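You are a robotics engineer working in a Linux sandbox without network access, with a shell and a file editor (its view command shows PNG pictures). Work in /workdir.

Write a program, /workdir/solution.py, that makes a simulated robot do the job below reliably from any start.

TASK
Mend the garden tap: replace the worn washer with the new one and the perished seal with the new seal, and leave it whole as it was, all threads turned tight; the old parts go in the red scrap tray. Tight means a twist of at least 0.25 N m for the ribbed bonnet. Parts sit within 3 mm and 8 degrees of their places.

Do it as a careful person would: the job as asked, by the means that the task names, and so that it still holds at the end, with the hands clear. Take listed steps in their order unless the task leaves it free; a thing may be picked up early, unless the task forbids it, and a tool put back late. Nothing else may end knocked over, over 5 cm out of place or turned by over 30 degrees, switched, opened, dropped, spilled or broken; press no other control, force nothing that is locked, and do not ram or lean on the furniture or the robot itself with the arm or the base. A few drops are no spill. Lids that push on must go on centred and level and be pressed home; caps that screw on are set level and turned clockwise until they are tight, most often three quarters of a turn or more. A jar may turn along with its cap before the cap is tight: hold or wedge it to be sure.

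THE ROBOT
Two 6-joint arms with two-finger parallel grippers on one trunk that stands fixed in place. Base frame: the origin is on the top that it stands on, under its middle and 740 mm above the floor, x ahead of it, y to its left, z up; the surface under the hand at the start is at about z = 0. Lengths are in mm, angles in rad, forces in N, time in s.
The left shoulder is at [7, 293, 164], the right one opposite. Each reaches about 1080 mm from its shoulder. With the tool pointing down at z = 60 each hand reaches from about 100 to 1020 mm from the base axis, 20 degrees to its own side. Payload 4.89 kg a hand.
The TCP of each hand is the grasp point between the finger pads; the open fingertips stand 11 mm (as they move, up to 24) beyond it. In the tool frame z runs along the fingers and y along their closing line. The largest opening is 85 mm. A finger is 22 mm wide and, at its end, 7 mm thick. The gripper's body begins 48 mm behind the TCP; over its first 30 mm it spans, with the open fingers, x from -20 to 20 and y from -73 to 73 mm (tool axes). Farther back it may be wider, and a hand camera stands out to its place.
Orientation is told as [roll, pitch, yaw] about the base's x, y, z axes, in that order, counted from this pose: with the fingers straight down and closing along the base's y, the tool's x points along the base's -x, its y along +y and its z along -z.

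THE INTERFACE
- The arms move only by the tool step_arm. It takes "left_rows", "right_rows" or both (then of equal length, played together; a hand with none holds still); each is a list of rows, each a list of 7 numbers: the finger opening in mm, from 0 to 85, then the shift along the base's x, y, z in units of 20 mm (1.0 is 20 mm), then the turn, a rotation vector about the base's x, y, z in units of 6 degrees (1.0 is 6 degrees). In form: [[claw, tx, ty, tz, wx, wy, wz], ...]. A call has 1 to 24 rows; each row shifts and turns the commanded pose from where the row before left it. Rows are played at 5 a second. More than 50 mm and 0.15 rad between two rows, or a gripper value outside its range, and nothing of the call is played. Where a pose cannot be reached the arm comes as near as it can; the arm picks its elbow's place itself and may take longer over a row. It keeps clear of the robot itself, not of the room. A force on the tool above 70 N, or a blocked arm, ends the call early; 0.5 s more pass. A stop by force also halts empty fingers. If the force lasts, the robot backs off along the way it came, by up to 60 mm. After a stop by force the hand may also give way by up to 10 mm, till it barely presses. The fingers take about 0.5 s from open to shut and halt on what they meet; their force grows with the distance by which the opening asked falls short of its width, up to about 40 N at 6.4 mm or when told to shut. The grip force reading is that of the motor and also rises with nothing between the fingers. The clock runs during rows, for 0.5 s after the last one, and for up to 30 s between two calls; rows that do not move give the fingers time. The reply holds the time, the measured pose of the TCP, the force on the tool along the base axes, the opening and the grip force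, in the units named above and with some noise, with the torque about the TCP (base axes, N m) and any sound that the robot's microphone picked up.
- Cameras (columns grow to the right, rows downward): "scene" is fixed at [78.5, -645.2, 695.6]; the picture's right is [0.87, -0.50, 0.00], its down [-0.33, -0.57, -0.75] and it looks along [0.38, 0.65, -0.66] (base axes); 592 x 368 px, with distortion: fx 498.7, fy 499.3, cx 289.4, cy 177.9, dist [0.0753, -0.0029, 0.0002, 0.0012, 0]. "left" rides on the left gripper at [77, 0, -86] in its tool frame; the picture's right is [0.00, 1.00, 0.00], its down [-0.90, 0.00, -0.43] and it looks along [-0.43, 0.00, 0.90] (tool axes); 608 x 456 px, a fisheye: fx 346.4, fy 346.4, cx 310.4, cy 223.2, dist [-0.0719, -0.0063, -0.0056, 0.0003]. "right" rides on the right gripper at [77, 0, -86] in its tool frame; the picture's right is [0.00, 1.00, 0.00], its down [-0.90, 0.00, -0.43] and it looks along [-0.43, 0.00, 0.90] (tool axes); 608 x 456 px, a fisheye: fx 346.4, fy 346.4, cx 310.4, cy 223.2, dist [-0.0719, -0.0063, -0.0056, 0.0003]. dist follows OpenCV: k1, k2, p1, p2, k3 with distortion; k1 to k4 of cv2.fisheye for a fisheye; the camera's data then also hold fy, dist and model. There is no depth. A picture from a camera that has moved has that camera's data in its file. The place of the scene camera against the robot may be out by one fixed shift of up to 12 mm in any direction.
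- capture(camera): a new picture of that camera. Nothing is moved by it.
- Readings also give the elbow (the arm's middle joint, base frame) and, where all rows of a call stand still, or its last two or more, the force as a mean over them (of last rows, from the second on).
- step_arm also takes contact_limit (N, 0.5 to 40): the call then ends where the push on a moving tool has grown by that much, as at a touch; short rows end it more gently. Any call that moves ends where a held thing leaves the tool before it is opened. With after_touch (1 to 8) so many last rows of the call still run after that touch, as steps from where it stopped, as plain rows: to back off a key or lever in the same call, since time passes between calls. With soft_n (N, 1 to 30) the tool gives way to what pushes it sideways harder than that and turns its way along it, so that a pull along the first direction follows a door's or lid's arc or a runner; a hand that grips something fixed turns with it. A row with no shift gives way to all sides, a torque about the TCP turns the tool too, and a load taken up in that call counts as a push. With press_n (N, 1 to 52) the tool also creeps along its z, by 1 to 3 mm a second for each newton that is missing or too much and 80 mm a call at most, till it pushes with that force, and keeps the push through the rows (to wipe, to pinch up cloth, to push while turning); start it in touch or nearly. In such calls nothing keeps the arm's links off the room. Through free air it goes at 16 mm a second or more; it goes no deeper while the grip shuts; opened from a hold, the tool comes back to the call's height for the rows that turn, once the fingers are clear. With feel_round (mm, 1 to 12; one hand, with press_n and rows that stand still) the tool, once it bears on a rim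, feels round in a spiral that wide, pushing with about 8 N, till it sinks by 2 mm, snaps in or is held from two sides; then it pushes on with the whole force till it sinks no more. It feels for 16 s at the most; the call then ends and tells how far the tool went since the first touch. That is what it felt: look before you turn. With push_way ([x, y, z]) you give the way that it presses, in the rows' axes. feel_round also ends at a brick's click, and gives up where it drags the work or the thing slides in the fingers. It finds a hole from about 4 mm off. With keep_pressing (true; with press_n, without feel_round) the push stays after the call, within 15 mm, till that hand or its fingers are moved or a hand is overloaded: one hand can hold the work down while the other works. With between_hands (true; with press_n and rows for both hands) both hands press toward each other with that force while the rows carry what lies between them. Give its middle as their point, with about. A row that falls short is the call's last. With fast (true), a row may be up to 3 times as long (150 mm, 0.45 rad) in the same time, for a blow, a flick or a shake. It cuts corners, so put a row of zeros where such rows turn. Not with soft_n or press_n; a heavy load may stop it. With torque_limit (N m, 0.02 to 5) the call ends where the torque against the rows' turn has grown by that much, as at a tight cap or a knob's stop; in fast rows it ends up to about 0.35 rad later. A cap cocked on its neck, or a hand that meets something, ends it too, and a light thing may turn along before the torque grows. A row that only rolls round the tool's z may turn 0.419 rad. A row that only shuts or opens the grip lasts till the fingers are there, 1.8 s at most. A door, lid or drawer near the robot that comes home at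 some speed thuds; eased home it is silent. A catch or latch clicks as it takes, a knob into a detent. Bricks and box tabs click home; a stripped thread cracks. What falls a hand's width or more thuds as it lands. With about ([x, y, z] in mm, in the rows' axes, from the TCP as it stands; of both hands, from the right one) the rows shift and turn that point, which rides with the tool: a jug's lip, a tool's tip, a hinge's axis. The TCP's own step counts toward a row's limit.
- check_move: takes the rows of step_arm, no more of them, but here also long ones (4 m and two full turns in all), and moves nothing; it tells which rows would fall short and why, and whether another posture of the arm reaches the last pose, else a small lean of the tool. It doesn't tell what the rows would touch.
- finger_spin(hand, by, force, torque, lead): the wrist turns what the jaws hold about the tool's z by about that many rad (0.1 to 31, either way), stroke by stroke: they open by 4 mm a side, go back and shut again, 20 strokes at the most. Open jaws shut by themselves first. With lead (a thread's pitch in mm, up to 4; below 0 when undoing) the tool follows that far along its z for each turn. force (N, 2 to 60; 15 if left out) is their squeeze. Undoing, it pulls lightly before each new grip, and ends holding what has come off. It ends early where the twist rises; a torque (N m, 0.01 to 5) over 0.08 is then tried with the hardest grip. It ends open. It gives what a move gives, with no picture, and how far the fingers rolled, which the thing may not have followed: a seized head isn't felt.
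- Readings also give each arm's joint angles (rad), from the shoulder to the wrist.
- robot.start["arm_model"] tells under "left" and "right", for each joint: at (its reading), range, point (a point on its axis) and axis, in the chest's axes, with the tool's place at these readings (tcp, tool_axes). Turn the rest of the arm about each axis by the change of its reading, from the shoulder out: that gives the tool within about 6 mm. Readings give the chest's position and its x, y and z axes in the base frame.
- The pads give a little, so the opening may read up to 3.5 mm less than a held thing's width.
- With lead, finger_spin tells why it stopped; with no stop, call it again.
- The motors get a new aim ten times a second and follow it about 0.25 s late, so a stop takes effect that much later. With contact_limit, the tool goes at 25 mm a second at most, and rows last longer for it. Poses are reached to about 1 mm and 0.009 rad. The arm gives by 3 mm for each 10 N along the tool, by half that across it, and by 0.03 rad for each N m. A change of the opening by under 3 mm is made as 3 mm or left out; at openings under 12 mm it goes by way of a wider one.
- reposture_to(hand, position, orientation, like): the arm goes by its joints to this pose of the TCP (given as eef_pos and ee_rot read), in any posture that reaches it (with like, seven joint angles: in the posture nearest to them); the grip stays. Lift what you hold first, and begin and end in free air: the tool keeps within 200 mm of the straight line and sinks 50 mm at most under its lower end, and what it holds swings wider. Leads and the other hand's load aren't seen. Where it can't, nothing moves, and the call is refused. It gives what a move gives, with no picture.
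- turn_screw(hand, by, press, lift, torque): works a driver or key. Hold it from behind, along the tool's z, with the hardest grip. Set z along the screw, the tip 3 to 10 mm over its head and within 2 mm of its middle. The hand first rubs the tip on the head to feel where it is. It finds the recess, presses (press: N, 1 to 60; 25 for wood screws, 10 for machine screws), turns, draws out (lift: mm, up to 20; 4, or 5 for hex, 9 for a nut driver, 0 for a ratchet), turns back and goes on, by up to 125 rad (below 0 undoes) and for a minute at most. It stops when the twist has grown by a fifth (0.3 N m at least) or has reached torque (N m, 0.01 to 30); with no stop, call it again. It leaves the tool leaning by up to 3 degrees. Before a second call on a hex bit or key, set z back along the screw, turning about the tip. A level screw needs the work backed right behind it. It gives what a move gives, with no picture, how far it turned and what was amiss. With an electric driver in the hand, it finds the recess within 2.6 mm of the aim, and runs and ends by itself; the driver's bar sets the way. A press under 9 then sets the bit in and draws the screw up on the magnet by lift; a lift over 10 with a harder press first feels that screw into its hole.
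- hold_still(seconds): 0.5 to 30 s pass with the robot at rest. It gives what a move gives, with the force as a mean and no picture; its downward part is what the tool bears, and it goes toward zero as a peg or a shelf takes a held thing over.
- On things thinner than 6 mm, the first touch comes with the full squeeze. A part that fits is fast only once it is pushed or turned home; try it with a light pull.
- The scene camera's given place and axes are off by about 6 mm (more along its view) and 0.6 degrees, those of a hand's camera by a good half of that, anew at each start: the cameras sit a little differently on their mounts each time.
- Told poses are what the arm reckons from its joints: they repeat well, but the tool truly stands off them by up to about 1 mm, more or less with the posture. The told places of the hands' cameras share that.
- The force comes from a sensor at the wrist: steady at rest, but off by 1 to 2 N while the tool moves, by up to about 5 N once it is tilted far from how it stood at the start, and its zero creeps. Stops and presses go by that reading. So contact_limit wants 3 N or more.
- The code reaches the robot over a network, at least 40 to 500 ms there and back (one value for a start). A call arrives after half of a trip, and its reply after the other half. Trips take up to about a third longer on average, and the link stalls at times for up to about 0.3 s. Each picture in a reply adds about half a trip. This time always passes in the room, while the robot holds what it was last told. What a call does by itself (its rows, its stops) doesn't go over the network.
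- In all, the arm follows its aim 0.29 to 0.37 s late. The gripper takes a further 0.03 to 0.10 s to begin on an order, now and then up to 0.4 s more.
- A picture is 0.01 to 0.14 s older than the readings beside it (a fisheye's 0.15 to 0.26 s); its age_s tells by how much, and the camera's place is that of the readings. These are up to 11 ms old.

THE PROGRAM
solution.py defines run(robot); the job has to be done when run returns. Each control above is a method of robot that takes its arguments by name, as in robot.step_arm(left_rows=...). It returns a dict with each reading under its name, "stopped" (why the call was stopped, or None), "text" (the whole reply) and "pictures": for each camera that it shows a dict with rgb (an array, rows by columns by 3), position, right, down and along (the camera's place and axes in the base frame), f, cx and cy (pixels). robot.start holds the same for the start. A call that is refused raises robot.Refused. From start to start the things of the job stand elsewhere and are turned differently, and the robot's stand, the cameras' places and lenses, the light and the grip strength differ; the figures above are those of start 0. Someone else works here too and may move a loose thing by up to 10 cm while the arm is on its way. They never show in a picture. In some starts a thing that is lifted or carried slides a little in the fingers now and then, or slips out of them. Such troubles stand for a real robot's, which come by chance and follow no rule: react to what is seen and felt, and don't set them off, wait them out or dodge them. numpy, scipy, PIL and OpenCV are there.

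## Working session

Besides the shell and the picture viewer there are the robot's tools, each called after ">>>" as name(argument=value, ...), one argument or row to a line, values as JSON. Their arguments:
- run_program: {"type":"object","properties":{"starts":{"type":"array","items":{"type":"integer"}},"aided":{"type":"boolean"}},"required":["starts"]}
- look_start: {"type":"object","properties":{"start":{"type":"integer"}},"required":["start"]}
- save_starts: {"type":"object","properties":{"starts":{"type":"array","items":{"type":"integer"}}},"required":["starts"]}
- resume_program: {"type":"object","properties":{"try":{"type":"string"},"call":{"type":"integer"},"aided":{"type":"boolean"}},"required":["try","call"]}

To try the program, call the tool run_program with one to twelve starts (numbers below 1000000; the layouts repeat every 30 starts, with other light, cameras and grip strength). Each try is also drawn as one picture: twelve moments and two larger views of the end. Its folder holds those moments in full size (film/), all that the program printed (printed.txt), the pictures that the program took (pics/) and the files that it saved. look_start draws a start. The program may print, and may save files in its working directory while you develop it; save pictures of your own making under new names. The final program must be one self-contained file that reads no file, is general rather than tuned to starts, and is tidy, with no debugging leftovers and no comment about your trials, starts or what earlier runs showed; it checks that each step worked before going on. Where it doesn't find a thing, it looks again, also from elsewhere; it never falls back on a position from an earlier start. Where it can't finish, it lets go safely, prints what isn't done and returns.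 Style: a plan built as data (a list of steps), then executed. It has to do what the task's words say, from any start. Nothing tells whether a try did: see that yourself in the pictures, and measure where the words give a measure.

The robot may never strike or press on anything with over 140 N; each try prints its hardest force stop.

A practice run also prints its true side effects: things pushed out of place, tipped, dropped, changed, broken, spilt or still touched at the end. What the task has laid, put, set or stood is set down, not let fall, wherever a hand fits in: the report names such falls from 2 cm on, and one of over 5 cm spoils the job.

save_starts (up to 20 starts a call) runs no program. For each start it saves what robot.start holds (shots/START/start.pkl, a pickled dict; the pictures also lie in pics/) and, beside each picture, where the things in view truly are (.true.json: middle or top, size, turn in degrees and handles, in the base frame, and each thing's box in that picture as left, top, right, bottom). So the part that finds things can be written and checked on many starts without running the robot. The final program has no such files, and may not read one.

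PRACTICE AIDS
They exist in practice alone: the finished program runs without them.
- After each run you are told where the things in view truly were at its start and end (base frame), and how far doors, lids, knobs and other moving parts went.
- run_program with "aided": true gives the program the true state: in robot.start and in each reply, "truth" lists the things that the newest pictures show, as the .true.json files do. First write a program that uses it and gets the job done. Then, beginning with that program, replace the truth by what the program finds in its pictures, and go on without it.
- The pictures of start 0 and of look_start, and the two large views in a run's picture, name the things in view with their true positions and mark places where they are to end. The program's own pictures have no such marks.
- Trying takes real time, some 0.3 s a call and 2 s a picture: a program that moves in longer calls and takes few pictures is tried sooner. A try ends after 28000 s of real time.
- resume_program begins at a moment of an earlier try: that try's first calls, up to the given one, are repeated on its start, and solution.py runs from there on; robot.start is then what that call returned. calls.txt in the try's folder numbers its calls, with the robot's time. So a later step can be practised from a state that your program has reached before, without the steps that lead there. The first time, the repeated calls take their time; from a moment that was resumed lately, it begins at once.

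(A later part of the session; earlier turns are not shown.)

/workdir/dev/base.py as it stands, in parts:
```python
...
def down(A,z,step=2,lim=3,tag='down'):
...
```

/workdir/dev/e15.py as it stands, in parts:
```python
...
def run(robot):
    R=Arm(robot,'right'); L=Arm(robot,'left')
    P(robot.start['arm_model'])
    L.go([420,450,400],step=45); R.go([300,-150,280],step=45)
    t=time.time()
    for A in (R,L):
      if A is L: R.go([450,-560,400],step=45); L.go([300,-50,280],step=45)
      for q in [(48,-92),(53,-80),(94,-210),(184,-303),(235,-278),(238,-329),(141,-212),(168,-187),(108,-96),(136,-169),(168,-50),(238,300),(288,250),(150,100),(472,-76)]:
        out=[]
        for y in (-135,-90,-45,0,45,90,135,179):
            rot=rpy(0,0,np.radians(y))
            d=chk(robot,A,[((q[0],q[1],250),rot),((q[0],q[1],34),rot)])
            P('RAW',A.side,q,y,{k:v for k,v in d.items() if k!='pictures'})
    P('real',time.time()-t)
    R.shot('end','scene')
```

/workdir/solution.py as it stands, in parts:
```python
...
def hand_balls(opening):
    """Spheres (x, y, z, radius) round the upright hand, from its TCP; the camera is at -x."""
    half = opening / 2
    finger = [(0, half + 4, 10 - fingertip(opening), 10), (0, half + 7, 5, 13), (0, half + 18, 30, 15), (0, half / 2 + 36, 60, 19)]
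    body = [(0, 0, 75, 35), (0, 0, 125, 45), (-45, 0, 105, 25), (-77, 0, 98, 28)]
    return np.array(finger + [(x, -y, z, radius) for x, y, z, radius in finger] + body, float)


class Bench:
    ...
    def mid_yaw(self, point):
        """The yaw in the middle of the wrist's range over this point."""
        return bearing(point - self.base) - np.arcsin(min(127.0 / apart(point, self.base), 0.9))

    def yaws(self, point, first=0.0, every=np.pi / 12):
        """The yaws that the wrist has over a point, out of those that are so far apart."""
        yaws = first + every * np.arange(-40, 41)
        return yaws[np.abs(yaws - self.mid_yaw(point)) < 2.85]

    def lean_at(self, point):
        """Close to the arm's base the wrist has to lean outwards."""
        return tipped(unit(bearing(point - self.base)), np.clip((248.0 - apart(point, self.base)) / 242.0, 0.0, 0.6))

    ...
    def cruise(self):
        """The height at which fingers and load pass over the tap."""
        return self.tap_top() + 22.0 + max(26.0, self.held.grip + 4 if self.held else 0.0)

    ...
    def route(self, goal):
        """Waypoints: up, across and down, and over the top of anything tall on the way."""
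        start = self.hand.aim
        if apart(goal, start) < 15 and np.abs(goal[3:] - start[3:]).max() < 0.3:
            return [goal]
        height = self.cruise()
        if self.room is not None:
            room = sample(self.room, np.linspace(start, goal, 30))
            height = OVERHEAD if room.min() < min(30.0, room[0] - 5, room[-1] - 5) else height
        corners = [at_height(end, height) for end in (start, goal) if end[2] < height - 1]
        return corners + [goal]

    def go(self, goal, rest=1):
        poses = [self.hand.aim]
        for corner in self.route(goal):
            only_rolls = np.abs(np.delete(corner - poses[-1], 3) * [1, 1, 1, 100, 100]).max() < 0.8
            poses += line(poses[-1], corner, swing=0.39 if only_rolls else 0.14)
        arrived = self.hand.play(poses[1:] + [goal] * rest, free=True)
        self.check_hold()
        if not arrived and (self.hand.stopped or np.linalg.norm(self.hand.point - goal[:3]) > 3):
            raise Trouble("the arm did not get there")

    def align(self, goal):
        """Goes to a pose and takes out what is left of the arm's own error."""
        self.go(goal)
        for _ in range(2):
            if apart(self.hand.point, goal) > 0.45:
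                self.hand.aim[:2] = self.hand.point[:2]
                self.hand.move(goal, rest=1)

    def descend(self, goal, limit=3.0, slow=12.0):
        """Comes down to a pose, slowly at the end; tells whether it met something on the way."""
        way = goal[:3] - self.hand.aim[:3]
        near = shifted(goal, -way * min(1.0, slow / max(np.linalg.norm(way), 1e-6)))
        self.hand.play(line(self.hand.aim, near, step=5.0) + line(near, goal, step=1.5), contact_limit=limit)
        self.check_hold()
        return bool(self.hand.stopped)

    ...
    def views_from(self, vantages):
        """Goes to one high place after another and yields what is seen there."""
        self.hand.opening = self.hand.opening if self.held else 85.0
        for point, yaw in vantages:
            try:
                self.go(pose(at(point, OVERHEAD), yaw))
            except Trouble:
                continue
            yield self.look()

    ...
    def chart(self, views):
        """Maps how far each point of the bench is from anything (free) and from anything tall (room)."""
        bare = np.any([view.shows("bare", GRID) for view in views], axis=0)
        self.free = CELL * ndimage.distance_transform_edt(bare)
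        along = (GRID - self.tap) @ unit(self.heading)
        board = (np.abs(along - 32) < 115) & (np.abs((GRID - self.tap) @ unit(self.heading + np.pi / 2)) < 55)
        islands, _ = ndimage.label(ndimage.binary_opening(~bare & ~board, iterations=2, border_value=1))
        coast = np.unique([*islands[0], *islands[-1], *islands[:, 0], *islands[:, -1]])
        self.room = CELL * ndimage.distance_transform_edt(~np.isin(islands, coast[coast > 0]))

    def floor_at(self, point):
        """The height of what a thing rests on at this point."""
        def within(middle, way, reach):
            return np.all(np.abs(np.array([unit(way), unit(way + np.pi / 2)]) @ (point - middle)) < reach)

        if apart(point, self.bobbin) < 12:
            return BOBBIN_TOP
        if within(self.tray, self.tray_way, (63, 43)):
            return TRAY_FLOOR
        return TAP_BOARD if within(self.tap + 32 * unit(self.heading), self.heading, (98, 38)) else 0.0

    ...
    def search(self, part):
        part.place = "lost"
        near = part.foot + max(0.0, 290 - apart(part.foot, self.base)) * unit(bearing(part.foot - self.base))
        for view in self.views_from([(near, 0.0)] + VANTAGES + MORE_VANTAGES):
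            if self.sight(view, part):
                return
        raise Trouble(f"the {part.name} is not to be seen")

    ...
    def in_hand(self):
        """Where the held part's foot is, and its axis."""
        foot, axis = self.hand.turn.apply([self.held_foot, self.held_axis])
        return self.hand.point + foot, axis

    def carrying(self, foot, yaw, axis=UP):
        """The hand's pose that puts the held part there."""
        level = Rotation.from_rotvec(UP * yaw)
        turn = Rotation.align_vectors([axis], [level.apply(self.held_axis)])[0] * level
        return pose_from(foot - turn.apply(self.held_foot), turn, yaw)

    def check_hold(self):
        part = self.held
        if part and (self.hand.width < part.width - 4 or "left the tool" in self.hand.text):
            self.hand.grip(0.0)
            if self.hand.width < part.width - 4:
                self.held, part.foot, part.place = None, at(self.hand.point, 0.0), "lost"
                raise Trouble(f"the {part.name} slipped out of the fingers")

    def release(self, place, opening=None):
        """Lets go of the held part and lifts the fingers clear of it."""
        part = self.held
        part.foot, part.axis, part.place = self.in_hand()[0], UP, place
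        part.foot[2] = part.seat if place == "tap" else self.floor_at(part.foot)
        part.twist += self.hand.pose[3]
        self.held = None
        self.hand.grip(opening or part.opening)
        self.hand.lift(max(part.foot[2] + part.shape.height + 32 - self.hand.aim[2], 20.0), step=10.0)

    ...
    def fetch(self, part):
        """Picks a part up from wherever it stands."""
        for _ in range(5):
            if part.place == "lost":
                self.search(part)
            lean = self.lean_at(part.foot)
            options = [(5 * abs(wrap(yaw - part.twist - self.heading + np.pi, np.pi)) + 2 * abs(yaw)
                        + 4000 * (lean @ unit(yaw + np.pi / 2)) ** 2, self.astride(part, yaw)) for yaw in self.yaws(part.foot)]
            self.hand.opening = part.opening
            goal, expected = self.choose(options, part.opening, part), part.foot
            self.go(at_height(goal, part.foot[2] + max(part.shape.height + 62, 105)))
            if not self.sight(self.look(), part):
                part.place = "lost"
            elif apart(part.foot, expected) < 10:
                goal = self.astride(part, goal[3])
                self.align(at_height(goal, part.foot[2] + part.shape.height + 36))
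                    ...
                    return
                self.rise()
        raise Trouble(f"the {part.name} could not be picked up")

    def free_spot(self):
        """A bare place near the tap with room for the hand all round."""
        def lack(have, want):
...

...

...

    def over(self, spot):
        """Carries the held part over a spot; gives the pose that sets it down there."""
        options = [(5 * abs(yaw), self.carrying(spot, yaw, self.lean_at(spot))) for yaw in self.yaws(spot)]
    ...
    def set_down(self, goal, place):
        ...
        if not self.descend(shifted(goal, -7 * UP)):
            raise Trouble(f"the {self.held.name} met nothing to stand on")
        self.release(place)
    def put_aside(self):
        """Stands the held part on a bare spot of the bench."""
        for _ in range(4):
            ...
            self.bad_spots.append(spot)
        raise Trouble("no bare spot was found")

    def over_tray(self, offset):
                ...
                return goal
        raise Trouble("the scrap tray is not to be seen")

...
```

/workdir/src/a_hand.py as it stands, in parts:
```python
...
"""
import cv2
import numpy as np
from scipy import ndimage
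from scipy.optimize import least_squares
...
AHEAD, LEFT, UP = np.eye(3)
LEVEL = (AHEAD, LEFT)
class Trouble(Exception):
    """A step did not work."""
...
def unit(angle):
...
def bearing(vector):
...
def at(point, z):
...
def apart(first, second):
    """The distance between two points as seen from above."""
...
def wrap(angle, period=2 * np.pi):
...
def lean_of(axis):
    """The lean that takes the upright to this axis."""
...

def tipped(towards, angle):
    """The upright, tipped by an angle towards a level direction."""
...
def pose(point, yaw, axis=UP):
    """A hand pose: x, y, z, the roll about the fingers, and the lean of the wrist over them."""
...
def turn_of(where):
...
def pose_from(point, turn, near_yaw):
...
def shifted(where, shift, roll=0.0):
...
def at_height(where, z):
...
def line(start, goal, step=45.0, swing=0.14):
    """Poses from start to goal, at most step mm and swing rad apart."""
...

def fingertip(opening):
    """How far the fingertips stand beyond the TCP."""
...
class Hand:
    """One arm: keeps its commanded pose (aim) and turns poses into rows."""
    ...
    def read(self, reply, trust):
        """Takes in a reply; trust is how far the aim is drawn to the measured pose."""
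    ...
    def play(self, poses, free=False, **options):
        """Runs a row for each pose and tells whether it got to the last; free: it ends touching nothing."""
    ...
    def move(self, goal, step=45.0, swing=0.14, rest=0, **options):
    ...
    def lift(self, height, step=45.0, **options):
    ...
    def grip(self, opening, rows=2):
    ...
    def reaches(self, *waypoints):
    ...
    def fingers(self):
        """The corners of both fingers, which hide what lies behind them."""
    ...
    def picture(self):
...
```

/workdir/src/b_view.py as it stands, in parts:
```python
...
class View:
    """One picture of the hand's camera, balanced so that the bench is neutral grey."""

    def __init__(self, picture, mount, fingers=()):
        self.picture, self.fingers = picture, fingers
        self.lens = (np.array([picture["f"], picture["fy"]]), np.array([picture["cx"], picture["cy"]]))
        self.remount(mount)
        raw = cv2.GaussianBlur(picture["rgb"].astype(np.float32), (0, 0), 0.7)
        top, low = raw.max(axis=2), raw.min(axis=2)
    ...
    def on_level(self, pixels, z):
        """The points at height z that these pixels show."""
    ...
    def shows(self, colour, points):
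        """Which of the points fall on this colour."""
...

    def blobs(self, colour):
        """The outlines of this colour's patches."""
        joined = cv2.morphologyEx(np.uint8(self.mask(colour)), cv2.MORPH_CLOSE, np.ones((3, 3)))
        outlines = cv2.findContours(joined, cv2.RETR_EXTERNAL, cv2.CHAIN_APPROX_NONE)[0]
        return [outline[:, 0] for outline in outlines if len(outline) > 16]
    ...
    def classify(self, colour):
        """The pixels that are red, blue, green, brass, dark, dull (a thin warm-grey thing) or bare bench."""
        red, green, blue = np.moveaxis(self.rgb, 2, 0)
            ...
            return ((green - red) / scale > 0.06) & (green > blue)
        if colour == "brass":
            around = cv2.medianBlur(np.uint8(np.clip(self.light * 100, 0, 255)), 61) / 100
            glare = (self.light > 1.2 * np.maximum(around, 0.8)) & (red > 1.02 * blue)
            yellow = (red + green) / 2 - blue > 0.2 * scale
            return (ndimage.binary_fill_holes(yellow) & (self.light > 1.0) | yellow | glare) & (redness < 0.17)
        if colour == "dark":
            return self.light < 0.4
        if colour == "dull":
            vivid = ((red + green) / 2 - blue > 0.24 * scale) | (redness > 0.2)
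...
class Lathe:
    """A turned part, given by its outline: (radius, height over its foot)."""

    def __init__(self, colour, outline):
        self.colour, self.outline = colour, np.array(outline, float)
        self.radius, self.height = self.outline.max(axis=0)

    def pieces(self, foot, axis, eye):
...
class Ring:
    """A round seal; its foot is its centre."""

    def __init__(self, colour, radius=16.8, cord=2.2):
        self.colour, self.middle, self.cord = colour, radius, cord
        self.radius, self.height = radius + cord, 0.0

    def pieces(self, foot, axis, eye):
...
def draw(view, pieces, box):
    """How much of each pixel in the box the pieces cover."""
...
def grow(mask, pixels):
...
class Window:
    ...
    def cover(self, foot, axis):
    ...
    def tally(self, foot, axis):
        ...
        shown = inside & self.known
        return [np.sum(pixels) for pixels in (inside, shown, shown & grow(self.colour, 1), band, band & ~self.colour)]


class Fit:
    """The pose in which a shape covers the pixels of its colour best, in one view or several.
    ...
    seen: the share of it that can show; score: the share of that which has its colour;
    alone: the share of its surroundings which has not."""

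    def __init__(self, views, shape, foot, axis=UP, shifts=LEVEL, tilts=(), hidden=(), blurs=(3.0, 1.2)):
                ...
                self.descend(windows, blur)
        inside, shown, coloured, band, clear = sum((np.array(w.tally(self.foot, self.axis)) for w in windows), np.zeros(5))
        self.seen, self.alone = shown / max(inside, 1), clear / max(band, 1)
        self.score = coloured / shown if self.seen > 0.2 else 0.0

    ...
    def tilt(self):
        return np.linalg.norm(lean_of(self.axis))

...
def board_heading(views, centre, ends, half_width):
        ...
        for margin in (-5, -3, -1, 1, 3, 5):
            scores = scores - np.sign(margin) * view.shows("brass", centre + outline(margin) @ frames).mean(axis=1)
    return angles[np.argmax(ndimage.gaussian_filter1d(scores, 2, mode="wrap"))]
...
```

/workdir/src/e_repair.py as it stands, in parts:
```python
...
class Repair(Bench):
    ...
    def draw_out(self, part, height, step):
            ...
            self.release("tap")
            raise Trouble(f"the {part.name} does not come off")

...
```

View /workdir/v/a.png

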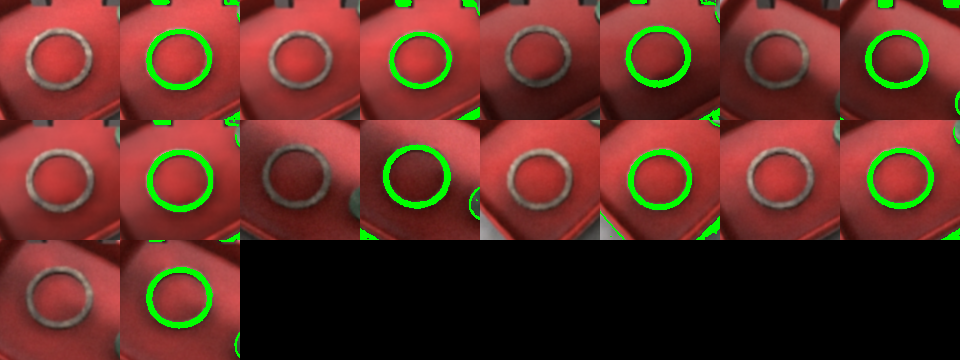

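```bash
cd /workdir && cp -r src src_v1 && python - <<'E'
p='src/a_hand.py'; s=open(p).read()
s=s.replace('''import cv2
import numpy as np
''','''from dataclasses import dataclass

import cv2
import numpy as np
''')
s=s.replace('''def tipped(towards, angle):''','''def tilt_of(axis):
    return np.linalg.norm(lean_of(axis))


def tipped(towards, angle):''')
s=s.replace('''def fingertip(opening):''','''def block(origin, way, ends, half_width, heights):
    """Points on the edges of a box that runs along a level direction."""
    return np.array([at(origin + along * unit(way) + across * unit(way + np.pi / 2), z) for z in heights
                     for along in np.linspace(*ends, 7) for across in np.linspace(-half_width, half_width, 3)])


def fingertip(opening):''')
open(p,'w').write(s)

p='src/b_view.py'; s=open(p).read()
s=s.replace('''    """One picture of the hand's camera, balanced so that the bench is neutral grey."""

    def __init__(self, picture, mount, fingers=()):
        self.picture, self.fingers = picture, fingers
''','''    """One picture of the hand's camera, balanced so that the bench is neutral grey.

    fingers and woods are point sets whose convex hulls hold the fingers and the wooden things."""

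    def __init__(self, picture, mount, fingers=(), woods=()):
        self.picture, self.fingers, self.woods = picture, fingers, woods
''')
s=s.replace('''    def blobs(self, colour):
        """The outlines of this colour's patches."""
        joined = cv2.morphologyEx(np.uint8(self.mask(colour)), cv2.MORPH_CLOSE, np.ones((3, 3)))
''','''    def covered(self, pieces):
        return draw(self, pieces, (0, 0, *self.light.shape[::-1])) > 0

    def blobs(self, colour, but=()):
        """The outlines of this colour's patches, without what these pieces cover."""
        mask = self.mask(colour) & ~grow(self.covered(but), 2)
        joined = cv2.morphologyEx(np.uint8(mask), cv2.MORPH_CLOSE, np.ones((3, 3)))
''')
s=s.replace('''red, blue, green, brass, dark, dull (a thin warm-grey thing) or bare bench."""''','''red, blue, green, warm (wood or brass), brass, dark, dull (thin and grey) or bare."""''')
s=s.replace('''        if colour == "brass":
            around''','''        if colour == "warm":
            around''')
s=s.replace('''        if colour == "dark":
''','''        if colour == "brass":
            brass, depth = self.mask("warm").copy(), (red - blue) / (red + 0.05)
            for wood in (grow(self.covered([piece]), 3) & brass for piece in self.woods):
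                deep = depth > np.percentile(depth[wood], 35) + 0.12 if wood.any() else wood
                brass &= ~wood | cv2.morphologyEx(np.uint8(deep), cv2.MORPH_CLOSE, np.ones((5, 5))).astype(bool)
            return brass
        if colour == "dark":
''')
s=s.replace('''    """A turned part, given by its outline: (radius, height over its foot)."""

    def __init__(self, colour, outline):
        self.colour, self.outline = colour, np.array(outline, float)
        self.radius, self.height = self.outline.max(axis=0)
''','''    """A turned part, given by its outline: (radius, height over its foot); rests: the tilts it can lie at."""

    give = 2.2

    def __init__(self, colour, outline, rests=(0.0,)):
        self.colour, self.outline, self.rests = colour, np.array(outline, float), rests
        self.radius, self.height = self.outline.max(axis=0)

    def rise(self, tilt):
        """The height of the foot over what the part rests on."""
        return max(*self.outline @ [np.sin(tilt), -np.cos(tilt)], 0.0)
''')
s=s.replace('''    def __init__(self, colour, radius=16.8, cord=2.2):
        self.colour, self.middle, self.cord = colour, radius, cord
        self.radius, self.height = radius + cord, 0.0
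''','''    middle, cord, radius, height, give, rests = 16.8, 2.2, 19.0, 0.0, 4.2, (0.0,)

    def __init__(self, colour):
        self.colour = colour

    def rise(self, tilt):
        return self.cord + self.middle * np.sin(tilt)
''')
s=s.replace('''        return [np.sum(pixels) for pixels in (inside, shown, shown & grow(self.colour, 1), band, band & ~self.colour)]
''','''        either = shown | grow(inside, 7) & self.colour
        counted = (inside, shown, shown & grow(self.colour, 1), band, band & ~self.colour, shown & self.colour, either)
        return np.array([np.sum(pixels) for pixels in counted])
''')
s=s.replace('''    alone: the share of its surroundings which has not."""''','''    alone: the share of its surroundings which has not; overlap: how far shape and colour coincide."""''')
s=s.replace('''        inside, shown, coloured, band, clear = sum((np.array(w.tally(self.foot, self.axis)) for w in windows), np.zeros(5))
        self.seen, self.alone = shown / max(inside, 1), clear / max(band, 1)
''','''        inside, shown, coloured, band, clear, both, either = sum((w.tally(self.foot, self.axis) for w in windows), np.zeros(7))
        self.seen, self.alone, self.overlap = shown / max(inside, 1), clear / max(band, 1), both / max(either, 1)
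''')
s=s.replace("return np.linalg.norm(lean_of(self.axis))","return tilt_of(self.axis)")
s=s.replace('view.shows("brass", centre','view.shows("warm", centre')
open(p,'w').write(s)
E
cat > src/c_parts.py <<'E'


# -------------------------------------------------------------------------------------- parts

TRAY_RIM, TRAY_FLOOR = 22.0, 4.0
BOBBIN_PLATE, BOBBIN_SEAT, BOBBIN_TOP = 8.0, 21.0, 22.0
BOARD_ENDS, BOARD_HALF_WIDTH, BOARD_TOP = (-76.0, 132.0), 40.0, 10.0
SEAL_SEAT, NECK_RIM = 90.0, 102.0
LEAD = 2.0 / (2 * np.pi)
FLAT = np.pi / 6
NECK = Lathe("brass", [(14, NECK_RIM - 4), (14, NECK_RIM), (4.5, NECK_RIM), (4.5, NECK_RIM + 20)])
BODY = Lathe("brass", [(19, 48), (19, 88), (14, 88), (14, NECK_RIM)])
WHEEL = Lathe("blue", [(9, 0), (9, 7.5), (20.3, 7.5), (20.3, 20), (17.5, 22.5)], (0.0, np.pi / 2, np.pi))
BONNET = Lathe("brass", [(17, 0), (18.3, 3), (18.3, 14), (17.5, 16), (13, 24), (13, 37)], (0.0, 1.8, np.pi))
SPINDLE = Lathe("brass", [(9.5, 0), (10, 1), (10, 8), (6.5, 8), (6.5, 43), (6, 43), (6, 60.5)], (0.0, 1.66))
WASHER = [(9.5, 3), (9.5, 7), (4, 7), (4, 33)], (0.0, 1.78)


@dataclass(eq=False)
class Part:
    """A loose part of the tap: how it is held, and where it is."""

    name: str
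    shape: object
    grip: float          # the TCP's height over its foot when it is held upright
    waist: float         # where along its axis it is gripped when it has toppled
    width: float         # the jaws' opening on it
    opening: float       # the jaws' opening round it
    seat: float          # its foot's height in the whole tap
    loose: float         # its foot's height when it merely lies in the tap
    place: str = "tap"   # or "hand", "bench", "tray", "lost"
    foot = None
    axis = UP
    twist = 0.0          # how far it has been turned since it sat in the tap

    @property
    def toppled(self):
        return isinstance(self.shape, Lathe) and tilt_of(self.axis) > 0.3


def tap_parts():
    parts = [Part("handwheel", WHEEL, 22.7, 18, 40.5, 60, 140.5, 142.0),
             Part("bonnet", BONNET, 24.6, 16, 38.0, 56, 92.4, 99.9),
             Part("spindle", SPINDLE, 55.5, 32, 12.5, 32, 94.5, 94.5),
             Part("worn washer", Lathe("green", *WASHER), 44.5, 24, 7.9, 24, 88.0, 88.0),
             Part("new washer", Lathe("brass", *WASHER), 44.5, 24, 7.9, 24, 88.0, 88.0, "bench"),
             Part("old seal", Ring("dull"), 26.0, 0, 6.2, 18, SEAL_SEAT, 98.0),
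             Part("new seal", Ring("red"), 26.0, 0, 6.2, 18, SEAL_SEAT, 98.0, "bench")]
    return {part.name: part for part in parts}
E
cat > src/d_bench.py <<'E'


# -------------------------------------------------------------------------------------- bench

CELL = 4.0
GRID = np.stack(np.meshgrid(np.arange(0, 680, CELL), np.arange(-560, 480, CELL), [0.0], indexing="ij"), axis=-1)[:, :, 0]
VANTAGES = [((330, -190), 0.0), ((190, -170), 0.0), ((200, 130), 0.0), ((330, 110), 0.0)]
MORE_VANTAGES = [((300, -60), 3.0), ((320, -330), 0.0), ((260, -160), -1.6), ((280, 60), 1.6), ((450, -40), 0.0)]
OVERHEAD = 330.0
LEAN_CAMERA_UP, LEAN_CAMERA_DOWN = 1.0, 0.7


def sample(chart, points):
    cells = (np.asarray(points)[..., :2] - GRID[0, 0, :2]) / CELL
    return ndimage.map_coordinates(chart, np.moveaxis(np.atleast_2d(cells), -1, 0), order=1, mode="nearest")


def hand_balls(opening):
    """Spheres (x, y, z, radius) round the upright hand, from its TCP; the camera is at -x."""
    half = opening / 2
    finger = [(0, half + 4, 10 - fingertip(opening), 10), (0, half + 7, 5, 13), (0, half + 18, 30, 15), (0, half / 2 + 36, 60, 19)]
    body = [(0, 0, 75, 35), (0, 0, 125, 45), (0, 0, 190, 50), (0, 0, 260, 55), (-45, 0, 105, 25), (-77, 0, 98, 28)]
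    return np.array(finger + [(x, -y, z, radius) for x, y, z, radius in finger] + body, float)


class Bench:
    """What is known of the bench, and how the hand gets about and looks at things."""

    def __init__(self, robot):
        self.robot = robot
        self.hand = Hand(robot, "right")
        self.base = at(robot.start["arm_model"]["right"]["point"][0], 0.0)
        self.parts = tap_parts()
        self.mount = np.zeros(6)
        self.tap = self.heading = self.home = self.across = self.tray = self.tray_way = self.bobbin = None
        self.free = self.room = None
        self.held = self.held_foot = self.held_axis = None

    # -- what stands where

    def on_tap(self, part):
        """Whether the part is in the tap, or was dropped right over it and has not been seen since."""
        return part.place == "tap" or part.place == "lost" and part.foot[2] > 60

    def tap_top(self):
        return max(NECK_RIM + 6, *[part.foot[2] + part.shape.height for part in self.parts.values() if self.on_tap(part)], 0.0)

    def cruise(self):
        """The height at which fingers and load pass over the tap."""
        if self.tap is None:
            return OVERHEAD
        return self.tap_top() + 22.0 + max(26.0, self.held.grip + 4 if self.held else 0.0)

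    def floor_at(self, point):
        """The height of what a thing rests on at this point."""
        def within(middle, way, reach):
            return np.all(np.abs(np.array([unit(way), unit(way + np.pi / 2)]) @ (point - middle)) < reach)

        if apart(point, self.bobbin) < 12:
            return BOBBIN_TOP
        if within(self.tray, self.tray_way, (63, 43)):
            return TRAY_FLOOR
        board = self.tap + np.mean(BOARD_ENDS) * unit(self.heading)
        return BOARD_TOP if within(board, self.heading, (np.ptp(BOARD_ENDS) / 2, BOARD_HALF_WIDTH)) else 0.0

    def woods(self):
        if self.bobbin is None:
            return []
        return [block(self.tap, self.heading, BOARD_ENDS, BOARD_HALF_WIDTH, (0, BOARD_TOP)),
                np.array([at(self.bobbin + 43 * unit(angle), z) for angle in np.arange(12) * FLAT for z in (0, BOBBIN_PLATE)])]

    def clutter(self, but):
        """Pieces that hold the tap and all parts but one."""
        pieces = [*BODY.pieces(self.tap, UP, None), block(self.tap, self.heading, (-68, 0), 9, (34, 80)),
                  block(self.tap, self.heading, (0, 110), 13, (56, 84))]
        for part in self.parts.values():
            if part is not but and part.place not in ("lost", "hand"):
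                pieces += list(part.shape.pieces(part.foot, part.axis, at(part.foot, OVERHEAD)))
        return pieces

    def obstacles(self, but):
        """Spheres that hold the tap, the tray's rim, the bobbin block and all parts but one."""
        balls = [(*at(self.tap, z), 22) for z in np.arange(20, self.tap_top() - 15, 12)]
        balls += [(*at(self.tap + d * unit(self.heading), z), 18) for d in range(-55, 111, 15) for z in (30, 68)]
        along, across = unit(self.tray_way), unit(self.tray_way + np.pi / 2)
        rim = [(a, b) for a in np.linspace(-64, 64, 14) for b in (-44, 44)] + [(a, b) for a in (-64, 64) for b in range(-40, 41, 10)]
        balls += [(*at(self.tray + a * along + b * across, TRAY_RIM - 5), 5) for a, b in rim]
        if apart(but.foot, self.bobbin) > 20:
            balls.append((*at(self.bobbin, -12), 40))
        for part in self.parts.values():
            if part is not but and part.place in ("bench", "tray") and isinstance(part.shape, Lathe):
                balls += [(*(part.foot + part.axis * up), part.shape.radius) for up in np.arange(5, part.shape.height, 15)]
        return np.array(balls, float)

    def chart(self, views):
        """Maps how far each point of the bench is from anything (free) and from anything tall (room)."""
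        bare = np.any([view.shows("bare", GRID) for view in views], axis=0)
        self.free = CELL * ndimage.distance_transform_edt(bare)
        along = (GRID - self.tap) @ unit(self.heading)
        board = (np.abs(along - 32) < 115) & (np.abs((GRID - self.tap) @ unit(self.heading + np.pi / 2)) < 55)
        islands, _ = ndimage.label(ndimage.binary_opening(~bare & ~board, iterations=2, border_value=1))
        coast = np.unique([*islands[0], *islands[-1], *islands[:, 0], *islands[:, -1]])
        self.room = CELL * ndimage.distance_transform_edt(~np.isin(islands, coast[coast > 0]))

    # -- reach and clearance

    def mid_yaw(self, point):
        """The yaw in the middle of the wrist's range over this point."""
        return bearing(point - self.base) - np.arcsin(min(127.0 / apart(point, self.base), 0.9))

    def yaws(self, point, first=0.0, every=np.pi / 12):
        """The yaws that the wrist has over a point, out of those that are so far apart."""
        yaws = first + every * np.arange(-40, 41)
        return yaws[np.abs(yaws - self.mid_yaw(point)) < 2.85]

    def lean_at(self, point):
        """Close to the arm's base the wrist has to lean outwards."""
        return tipped(unit(bearing(point - self.base)), np.clip((248.0 - apart(point, self.base)) / 242.0, 0.0, 0.6))

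    def crowding(self, goals, part):
        """For each pose of the hand at work on a part, how close it comes to everything else."""
        balls, obstacles = hand_balls(self.hand.opening), self.obstacles(part)
        centres = np.array([goal[:3] + turn_of(goal).apply(balls[:, :3]) for goal in goals])
        gaps = (np.linalg.norm(centres[:, :, None] - obstacles[:, :3], axis=3) - obstacles[:, 3]).min(axis=2)
        gaps = np.minimum(gaps, sample(self.room, centres) + 0.25 * centres[..., 2]) - balls[:, 3]
        return np.sum(np.maximum(16.0 - gaps, 0.0) ** 2, axis=1)

    def choose(self, options, part):
        """Of (penalty, pose) pairs, the best pose that is in reach."""
        penalties, goals = zip(*options)
        for index in np.argsort(penalties + self.crowding(goals, part))[:20]:
            if self.hand.reaches(*self.route(goals[index]), shifted(goals[index], -6 * UP)):
                return goals[index]
        raise Trouble(f"no pose for the {part.name} is in reach")

    def route(self, goal):
        """Waypoints: up, across and down, and over the top of anything tall on the way."""
        start = self.hand.aim
        if apart(goal, start) < 15 and np.abs(goal[3:] - start[3:]).max() < 0.3:
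            return [goal]
        height = self.cruise()
        if self.room is not None:
            room = sample(self.room, np.linspace(start, goal, 30))
            height = OVERHEAD if room.min() < min(30.0, room[0] - 5, room[-1] - 5) else height
        return [at_height(end, height) for end in (start, goal) if end[2] < height - 1] + [goal]

    # -- moving

    def go(self, goal, rest=1):
        poses = [self.hand.aim]
        for corner in self.route(goal):
            only_rolls = np.abs(np.delete(corner - poses[-1], 3) * [1, 1, 1, 100, 100]).max() < 0.8
            poses += line(poses[-1], corner, swing=0.39 if only_rolls else 0.14)
        arrived = self.hand.play(poses[1:] + [goal] * rest, free=True)
        self.check_hold()
        if not arrived and (self.hand.stopped or np.linalg.norm(self.hand.point - goal[:3]) > 3):
            raise Trouble("the arm did not get there")

    def align(self, goal):
        """Goes to a pose and takes out what is left of the arm's own error."""
        self.go(goal)
        for _ in range(2):
            if apart(self.hand.point, goal) > 0.45:
                self.hand.aim[:2] = self.hand.point[:2]
                self.hand.move(goal, rest=1)

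    def descend(self, goal, limit=3.0, slow=12.0):
        """Comes down to a pose, slowly at the end; tells whether it met something on the way."""
        way = goal[:3] - self.hand.aim[:3]
        near = shifted(goal, -way * min(1.0, slow / max(np.linalg.norm(way), 1e-6)))
        self.hand.play(line(self.hand.aim, near, step=5.0) + line(near, goal, step=1.5), contact_limit=limit)
        self.check_hold()
        return bool(self.hand.stopped)

    def rise(self):
        if self.hand.aim[2] < self.cruise():
            self.go(at_height(self.hand.aim, self.cruise()), rest=0)

    def check_hold(self):
        """Notices when the held part is gone."""
        part, hand = self.held, self.hand
        if part and (hand.width < part.width - part.shape.give - 1 or "left the tool" in hand.text):
            foot = self.in_hand()[0]
            hand.grip(0.0)
            if hand.width < part.width - part.shape.give - 1:
                self.held, part.place, part.axis = None, "lost", UP
                part.foot = at(self.tap, part.loose) if apart(foot, self.tap) < 30 else at(foot, 0.0)
                raise Trouble(f"the {part.name} slipped out of the fingers")

    def in_hand(self):
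        """Where the held part's foot is, and its axis."""
        foot, axis = self.hand.turn.apply([self.held_foot, self.held_axis])
        return self.hand.point + foot, axis

    # -- looking

    def look(self):
        return View(self.hand.picture(), self.mount, self.hand.fingers(), self.woods())

    def views_from(self, vantages):
        """Goes to one high place after another and yields what is seen there."""
        for point, yaw in vantages:
            self.hand.opening = self.hand.opening if self.held else 85.0
            goal = pose(at(point, OVERHEAD), yaw)
            if self.hand.reaches(*self.route(goal)):
                self.go(goal)
                yield self.look()

    def views_round(self, spot, part):
        """Close views of a spot from up to three sides."""
        self.rise()
        self.hand.opening = self.hand.opening if self.held else 70.0
        lean, views = self.lean_at(spot), []
        height = self.cruise() if self.held or apart(spot, self.tap) < 150 else 135.0
        goals = np.array([pose(at(spot, 0.0) + height * lean / lean[2], yaw, lean) for yaw in self.yaws(spot, every=np.pi / 3)])
        crowding = self.crowding(goals, part)
        goals = goals[crowding < crowding.min() + 150]
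        for goal in goals[::len(goals) // 5 + 1][:3][::1 if self.hand.aim[3] < np.median(goals[:, 3]) else -1]:
            if self.hand.reaches(*self.route(goal)):
                self.go(goal)
                views.append(self.look())
        return views

    def on_bench(self, view, spot):
        """Whether something that shows at a spot is on the bench, and not on the leaflet or the robot."""
        around = spot + 45 * np.array([unit(angle) for angle in np.arange(12) * FLAT])
        return sample(self.room, spot)[0] > 0 or np.mean(view.shows("bare", around)) > 0.6

    def strays(self, view, part):
        """The spots where a view shows something unaccounted for, of the part's colour and about its size."""
        size, spots = np.hypot(2 * part.shape.radius, 0.7 * part.shape.height), []
        for outline in view.blobs(part.shape.colour, self.clutter(part)):
            middle, radius = cv2.minEnclosingCircle(np.float32(view.on_level(outline, 12.0)[:, :2]))
            if 0.5 * size < 2 * radius < 1.7 * size and apart(middle, view.origin) < 450 and self.on_bench(view, at(middle, 0.0)):
                spots.append(at(middle, 0.0))
        return spots

    def study(self, part, spot):
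        """Looks at a spot from several sides; if the part is there, notes how it lies and gives the views."""
        views, shape, hidden = self.views_round(spot, part), part.shape, self.clutter(part)
        near = [min(self.strays(view, part), key=lambda stray: apart(stray, spot), default=None) for view in views]
        near = [stray for stray in near if stray is not None and apart(stray, spot) < 45]
        if not near:
            return []
        spot, fits = np.median(near, axis=0), []
        for tilt in shape.rests:
            lying = 0.1 < tilt < 3.0
            for axis in [tipped(unit(way), tilt) for way in np.arange(12 if lying else 1) * FLAT]:
                foot = at(spot - shape.height / 2 * axis, self.floor_at(spot) + shape.rise(tilt))
                fits.append(Fit(views, shape, foot, axis, LEVEL, (UP,) * lying, hidden, blurs=(4.0,)))
        fit = max(fits, key=lambda fit: fit.overlap)
        if isinstance(shape, Ring) or fit.overlap < 0.7:
            fit = Fit(views, shape, fit.foot, fit.axis, (*LEVEL, UP), (*LEVEL, UP), hidden, blurs=(7.0, 3.0, 1.5))
        else:
            fit = Fit(views, shape, fit.foot, fit.axis, LEVEL, (UP,), hidden, blurs=(2.0, 1.2))
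        if fit.merit < 0.72 or fit.overlap < 0.55 or not -4 < fit.middle[2] < 45:
            return []
        part.foot, part.axis = fit.foot, fit.axis
        part.place = "tray" if self.floor_at(fit.middle) == TRAY_FLOOR else "bench"
        return views

    def search(self, part):
        """Finds a part that may have been dropped or moved: where it last was, then from further off."""
        part.place, tried = "lost", [part.foot]
        views = self.study(part, part.foot)
        near = part.foot + max(0.0, 290 - apart(part.foot, self.base)) * unit(bearing(part.foot - self.base))
        for view in () if views else self.views_from([(near, 0.0)] + VANTAGES + MORE_VANTAGES):
            for spot in sorted(self.strays(view, part), key=lambda spot: apart(spot, tried[0]))[:3]:
                if all(apart(spot, other) > 25 for other in tried):
                    tried.append(spot)
                    views = self.study(part, spot)
                    if views:
                        return views
        if not views:
            raise Trouble(f"the {part.name} is not to be seen")
        return views

    def sight(self, part):
        """Whether the part shows upright about where it should; notes exactly where."""
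        fit = Fit([self.look()], part.shape, part.foot, blurs=(5.0, 2.5, 1.2))
        if fit.score > 0.8 and fit.alone > 0.7 and fit.seen > 0.5 and apart(fit.foot, part.foot) < 12:
            part.foot = fit.foot
        else:
            part.place = "lost"
        return part.place != "lost"


# ----------------------------------------------------------------------------------- handling

class Handling(Bench):
    """Picking parts up, however they lie, and setting them down."""

    def __init__(self, robot):
        super().__init__(robot)
        self.bad_spots = []

    def grasp(self, part):
        """Shuts the jaws on a part; tells whether it is in them."""
        hand = self.hand
        hand.grip(0.0)
        if abs(hand.width - part.width) > part.shape.give:
            hand.grip(part.opening)
            return False
        self.held, part.place = part, "hand"
        self.held_foot, self.held_axis = hand.turn.inv().apply([part.foot - hand.point, part.axis])
        if isinstance(part.shape, Lathe):
            self.held_foot[1] = self.held_axis[1] = 0.0
            self.held_axis /= np.linalg.norm(self.held_axis)
        part.twist -= hand.pose[3]
        return True

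    def carrying(self, foot, yaw, axis=UP):
        """The hand's pose that puts the held part there."""
        level = Rotation.from_rotvec(UP * yaw)
        turn = Rotation.align_vectors([axis], [level.apply(self.held_axis)])[0] * level
        return pose_from(foot - turn.apply(self.held_foot), turn, yaw)

    def release(self, place, opening=None):
        """Lets go of the held part and lifts the fingers clear of it."""
        part, (foot, axis) = self.held, self.in_hand()
        tilt = min(part.shape.rests, key=lambda rest: abs(rest - tilt_of(axis)))
        part.foot = at(self.tap, part.seat) if place == "tap" else at(foot, self.floor_at(foot) + part.shape.rise(tilt))
        part.axis, part.place, part.twist = tipped(unit(bearing(axis)), tilt), place, part.twist + self.hand.pose[3]
        self.held = None
        self.hand.grip(opening or part.opening)
        self.hand.lift(max(part.foot[2] + part.shape.height + 32 - self.hand.aim[2], 20.0), step=10.0)

    def grasp_in_tap(self, part, yaw):
        goal = pose(part.foot + part.grip * UP, yaw)
        self.rise()
        self.hand.opening = part.opening
        self.align(at_height(goal, self.tap_top() + 32))
        return not self.descend(goal, limit=5.0, slow=2.0) and self.grasp(part)

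    def draw_out(self):
        """Pulls the held part slowly up, clear of the tap."""
        part = self.held
        self.hand.lift(self.tap_top() + 6 - self.in_hand()[0][2], step=4.0)
        self.check_hold()
        if self.hand.force[2] < -8:
            self.release("tap")
            raise Trouble(f"the {part.name} does not come off")

    def pick_up(self, part):
        """Grips a part that stands upright; tells whether it is in hand."""
        def astride(yaw):
            return pose(part.foot + (part.grip - 20) * UP + 20 * lean, yaw, lean)

        lean, self.hand.opening = self.lean_at(part.foot), part.opening
        goal = self.choose([(5 * abs(wrap(yaw - part.twist - self.heading, np.pi)) + 2 * abs(yaw)
                             + 4000 * (lean @ unit(yaw + np.pi / 2)) ** 2, astride(yaw)) for yaw in self.yaws(part.foot)], part)
        self.go(at_height(goal, part.foot[2] + max(part.shape.height + 62, 105)))
        if not self.sight(part):
            return False
        goal = astride(goal[3])
        self.align(at_height(goal, part.foot[2] + part.shape.height + 36))
        if not self.descend(goal, limit=4.0, slow=4.0) and self.grasp(part):
            return True
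        part.place = "lost"
        return False

    def aslant(self, part, foot, axis, way, lean, yaw):
        """The pose for gripping a toppled part by its waist, with the hand leaning towards a direction."""
        waist, hand_axis = foot + part.waist * axis, tipped(unit(way), lean)
        lowest = foot[2] - part.shape.rise(tilt_of(axis)) + 11 * np.sin(lean) + 1.0
        tip = at(waist - 10 * np.sin(lean) * unit(way), max(lowest, waist[2] - 5))
        return pose(tip + fingertip(part.width) * hand_axis, yaw, hand_axis)

    def turn_up(self, part):
        """Grips a toppled part aslant and leans the hand back, to set it down as near upright as that allows."""
        leans = [(0, LEAN_CAMERA_UP, 0.0), (20, LEAN_CAMERA_DOWN, np.pi), (300, 0.0, 0.0), (300, 0.0, np.pi)]
        leans += [(500, lean, flip) for lean in (-0.35, 0.35) for flip in (0.0, np.pi)]
        ways = [bearing(part.axis)] if tilt_of(part.axis) < 2.7 else np.arange(12) * FLAT
        self.rise()
        self.hand.opening = part.opening
        goal = self.choose([(penalty, self.aslant(part, part.foot, part.axis, way, lean, yaw)) for way in ways
                            for penalty, lean, flip in leans for yaw in self.yaws(part.foot, way + flip, 2 * np.pi)], part)
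        self.align(shifted(goal, 50 * UP))
        if self.descend(goal):
            self.hand.lift(1.5)
        if not self.grasp(part):
            return
        self.hand.lift(20.0, step=5.0)
        side, spot = np.sign(self.held_axis[0]), self.free_spot()
        least = max(tilt_of(self.held_axis) - (LEAN_CAMERA_DOWN if side > 0 else LEAN_CAMERA_UP), 0.0)
        tilt = max(least, min(rest for rest in part.shape.rests if rest > least - 0.2))
        foot, options = at(spot, part.shape.rise(tilt)), []
        for yaw in self.yaws(spot):
            way = yaw + np.pi * (side < 0)
            axis = tipped(unit(way), tilt)
            again = self.aslant(part, foot, axis, way, LEAN_CAMERA_UP, way)
            penalty = self.crowding([again], part)[0] - 200 * np.cos(way - bearing(spot - self.base)) if tilt > 0.3 else 0.0
            options.append((penalty + 5 * abs(yaw - self.hand.aim[3]), self.carrying(foot, yaw, axis)))
        self.set_down(self.choose(options, part), "bench")

    def fetch(self, part):
        """Takes a part in hand, upright, from wherever it is."""
        for _ in range(8):
            if self.on_tap(part) and self.grasp_in_tap(part, self.across):
                return self.draw_out()
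            if part.place in ("tap", "lost") or part.toppled:
                self.search(part)
            if part.toppled:
                self.turn_up(part)
            elif self.pick_up(part):
                return None
        raise Trouble(f"the {part.name} could not be picked up")

    def take_by_wall(self, seal, flats=0.0):
        """Feels for what a seal lies on, with one finger inside it, and shuts on its wall where that stands highest."""
        lean, self.hand.opening = self.lean_at(seal.foot), seal.opening
        options = [(3 * abs(yaw) + 3000 * seal.axis @ unit(way) + 300 * lean @ -unit(way),
                    pose(seal.foot + 14 * unit(way) + fingertip(seal.opening) * lean, yaw, lean))
                   for way in flats + FLAT * (np.arange(12) + 0.5) for yaw in self.yaws(seal.foot, way + np.pi / 2, np.pi)]
        goal = self.choose(options, seal)
        self.align(shifted(goal, 20 * UP))
        seal.place = "lost"
        if self.descend(shifted(goal, -12 * UP), slow=20.0):
            self.hand.lift(0.5)
            if self.grasp(seal):
                self.held_foot[1] = np.sign(self.held_foot[1]) * (seal.shape.middle - seal.shape.cord)
                self.hand.lift(25.0, step=5.0)
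                self.check_hold()
        return self.held is seal

    def free_spot(self):
        """A bare place near the tap with room for the hand all round."""
        def lack(have, want):
            return 10 * np.maximum(want - have, 0.0)

        def away(point):
            return np.linalg.norm(GRID - at(point, 0.0), axis=2)

        cost = away(self.tap) + lack(self.free, 52) + lack(self.room, 80) + lack(away(self.base), 290) + lack(GRID[..., 0], 120)
        taken = [part.foot for part in self.parts.values() if part.place == "bench"] + self.bad_spots
        for point, distance in [(foot, 85) for foot in taken] + [(self.bobbin, 110), (self.tray, 125), (self.tap, 105)]:
            cost += lack(away(point), distance)
        return GRID[np.unravel_index(np.argmin(cost), cost.shape)].copy()

    def over(self, spot):
        """Carries the held part over a spot; gives the pose that sets it down there."""
        goal = self.choose([(5 * abs(yaw), self.carrying(spot, yaw, self.lean_at(spot))) for yaw in self.yaws(spot)], self.held)
        self.go(at_height(goal, self.cruise()))
        return goal

    def set_down(self, goal, place):
        self.go(shifted(goal, 22 * UP), rest=0)
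        if not self.descend(shifted(goal, -9 * UP)):
            raise Trouble(f"the {self.held.name} met nothing to stand on")
        self.release(place)

    def put_aside(self):
        """Stands the held part on a bare spot of the bench."""
        for _ in range(4):
            spot = self.free_spot()
            goal, view = self.over(spot), self.look()
            patch = spot + np.array([radius * unit(angle) for radius in range(4, 40, 6) for angle in np.arange(0, 6.2, 0.3)])
            if np.mean(np.any([view.shows(colour, patch) for colour in ("warm", "red", "blue", "green")], axis=0)) < 0.03:
                return self.set_down(goal, "bench")
            self.bad_spots.append(spot)
        raise Trouble("no bare spot was found")

    def put_in_tray(self, offset):
        """Carries the held part over the tray, looks where that is now, sets the part down and sees that it stays."""
        part = self.held
        for _ in range(3):
            goal = self.over(self.tray + offset * unit(self.tray_way))
            views = chain([self.look()], self.views_from([(self.tray, 0.0)] + VANTAGES + MORE_VANTAGES))
            found = next(filter(None, map(tray_in, views)), None)
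            if found is None:
                break
            moved = apart(found[0], self.tray)
            self.tray, self.tray_way = found[0], self.tray_way + wrap(found[1] - self.tray_way, np.pi)
            if moved < 5:
                self.set_down(goal, "tray")
                self.go(pose(at(part.foot, 120.0), self.hand.aim[3]))
                if not self.sight(part):
                    self.search(part)
                return
        raise Trouble("the scrap tray is not to be seen")
E
sed -i 's/^from dataclasses import dataclass/from dataclasses import dataclass\nfrom itertools import chain/' src/a_hand.py
```

```text
(no output)
```

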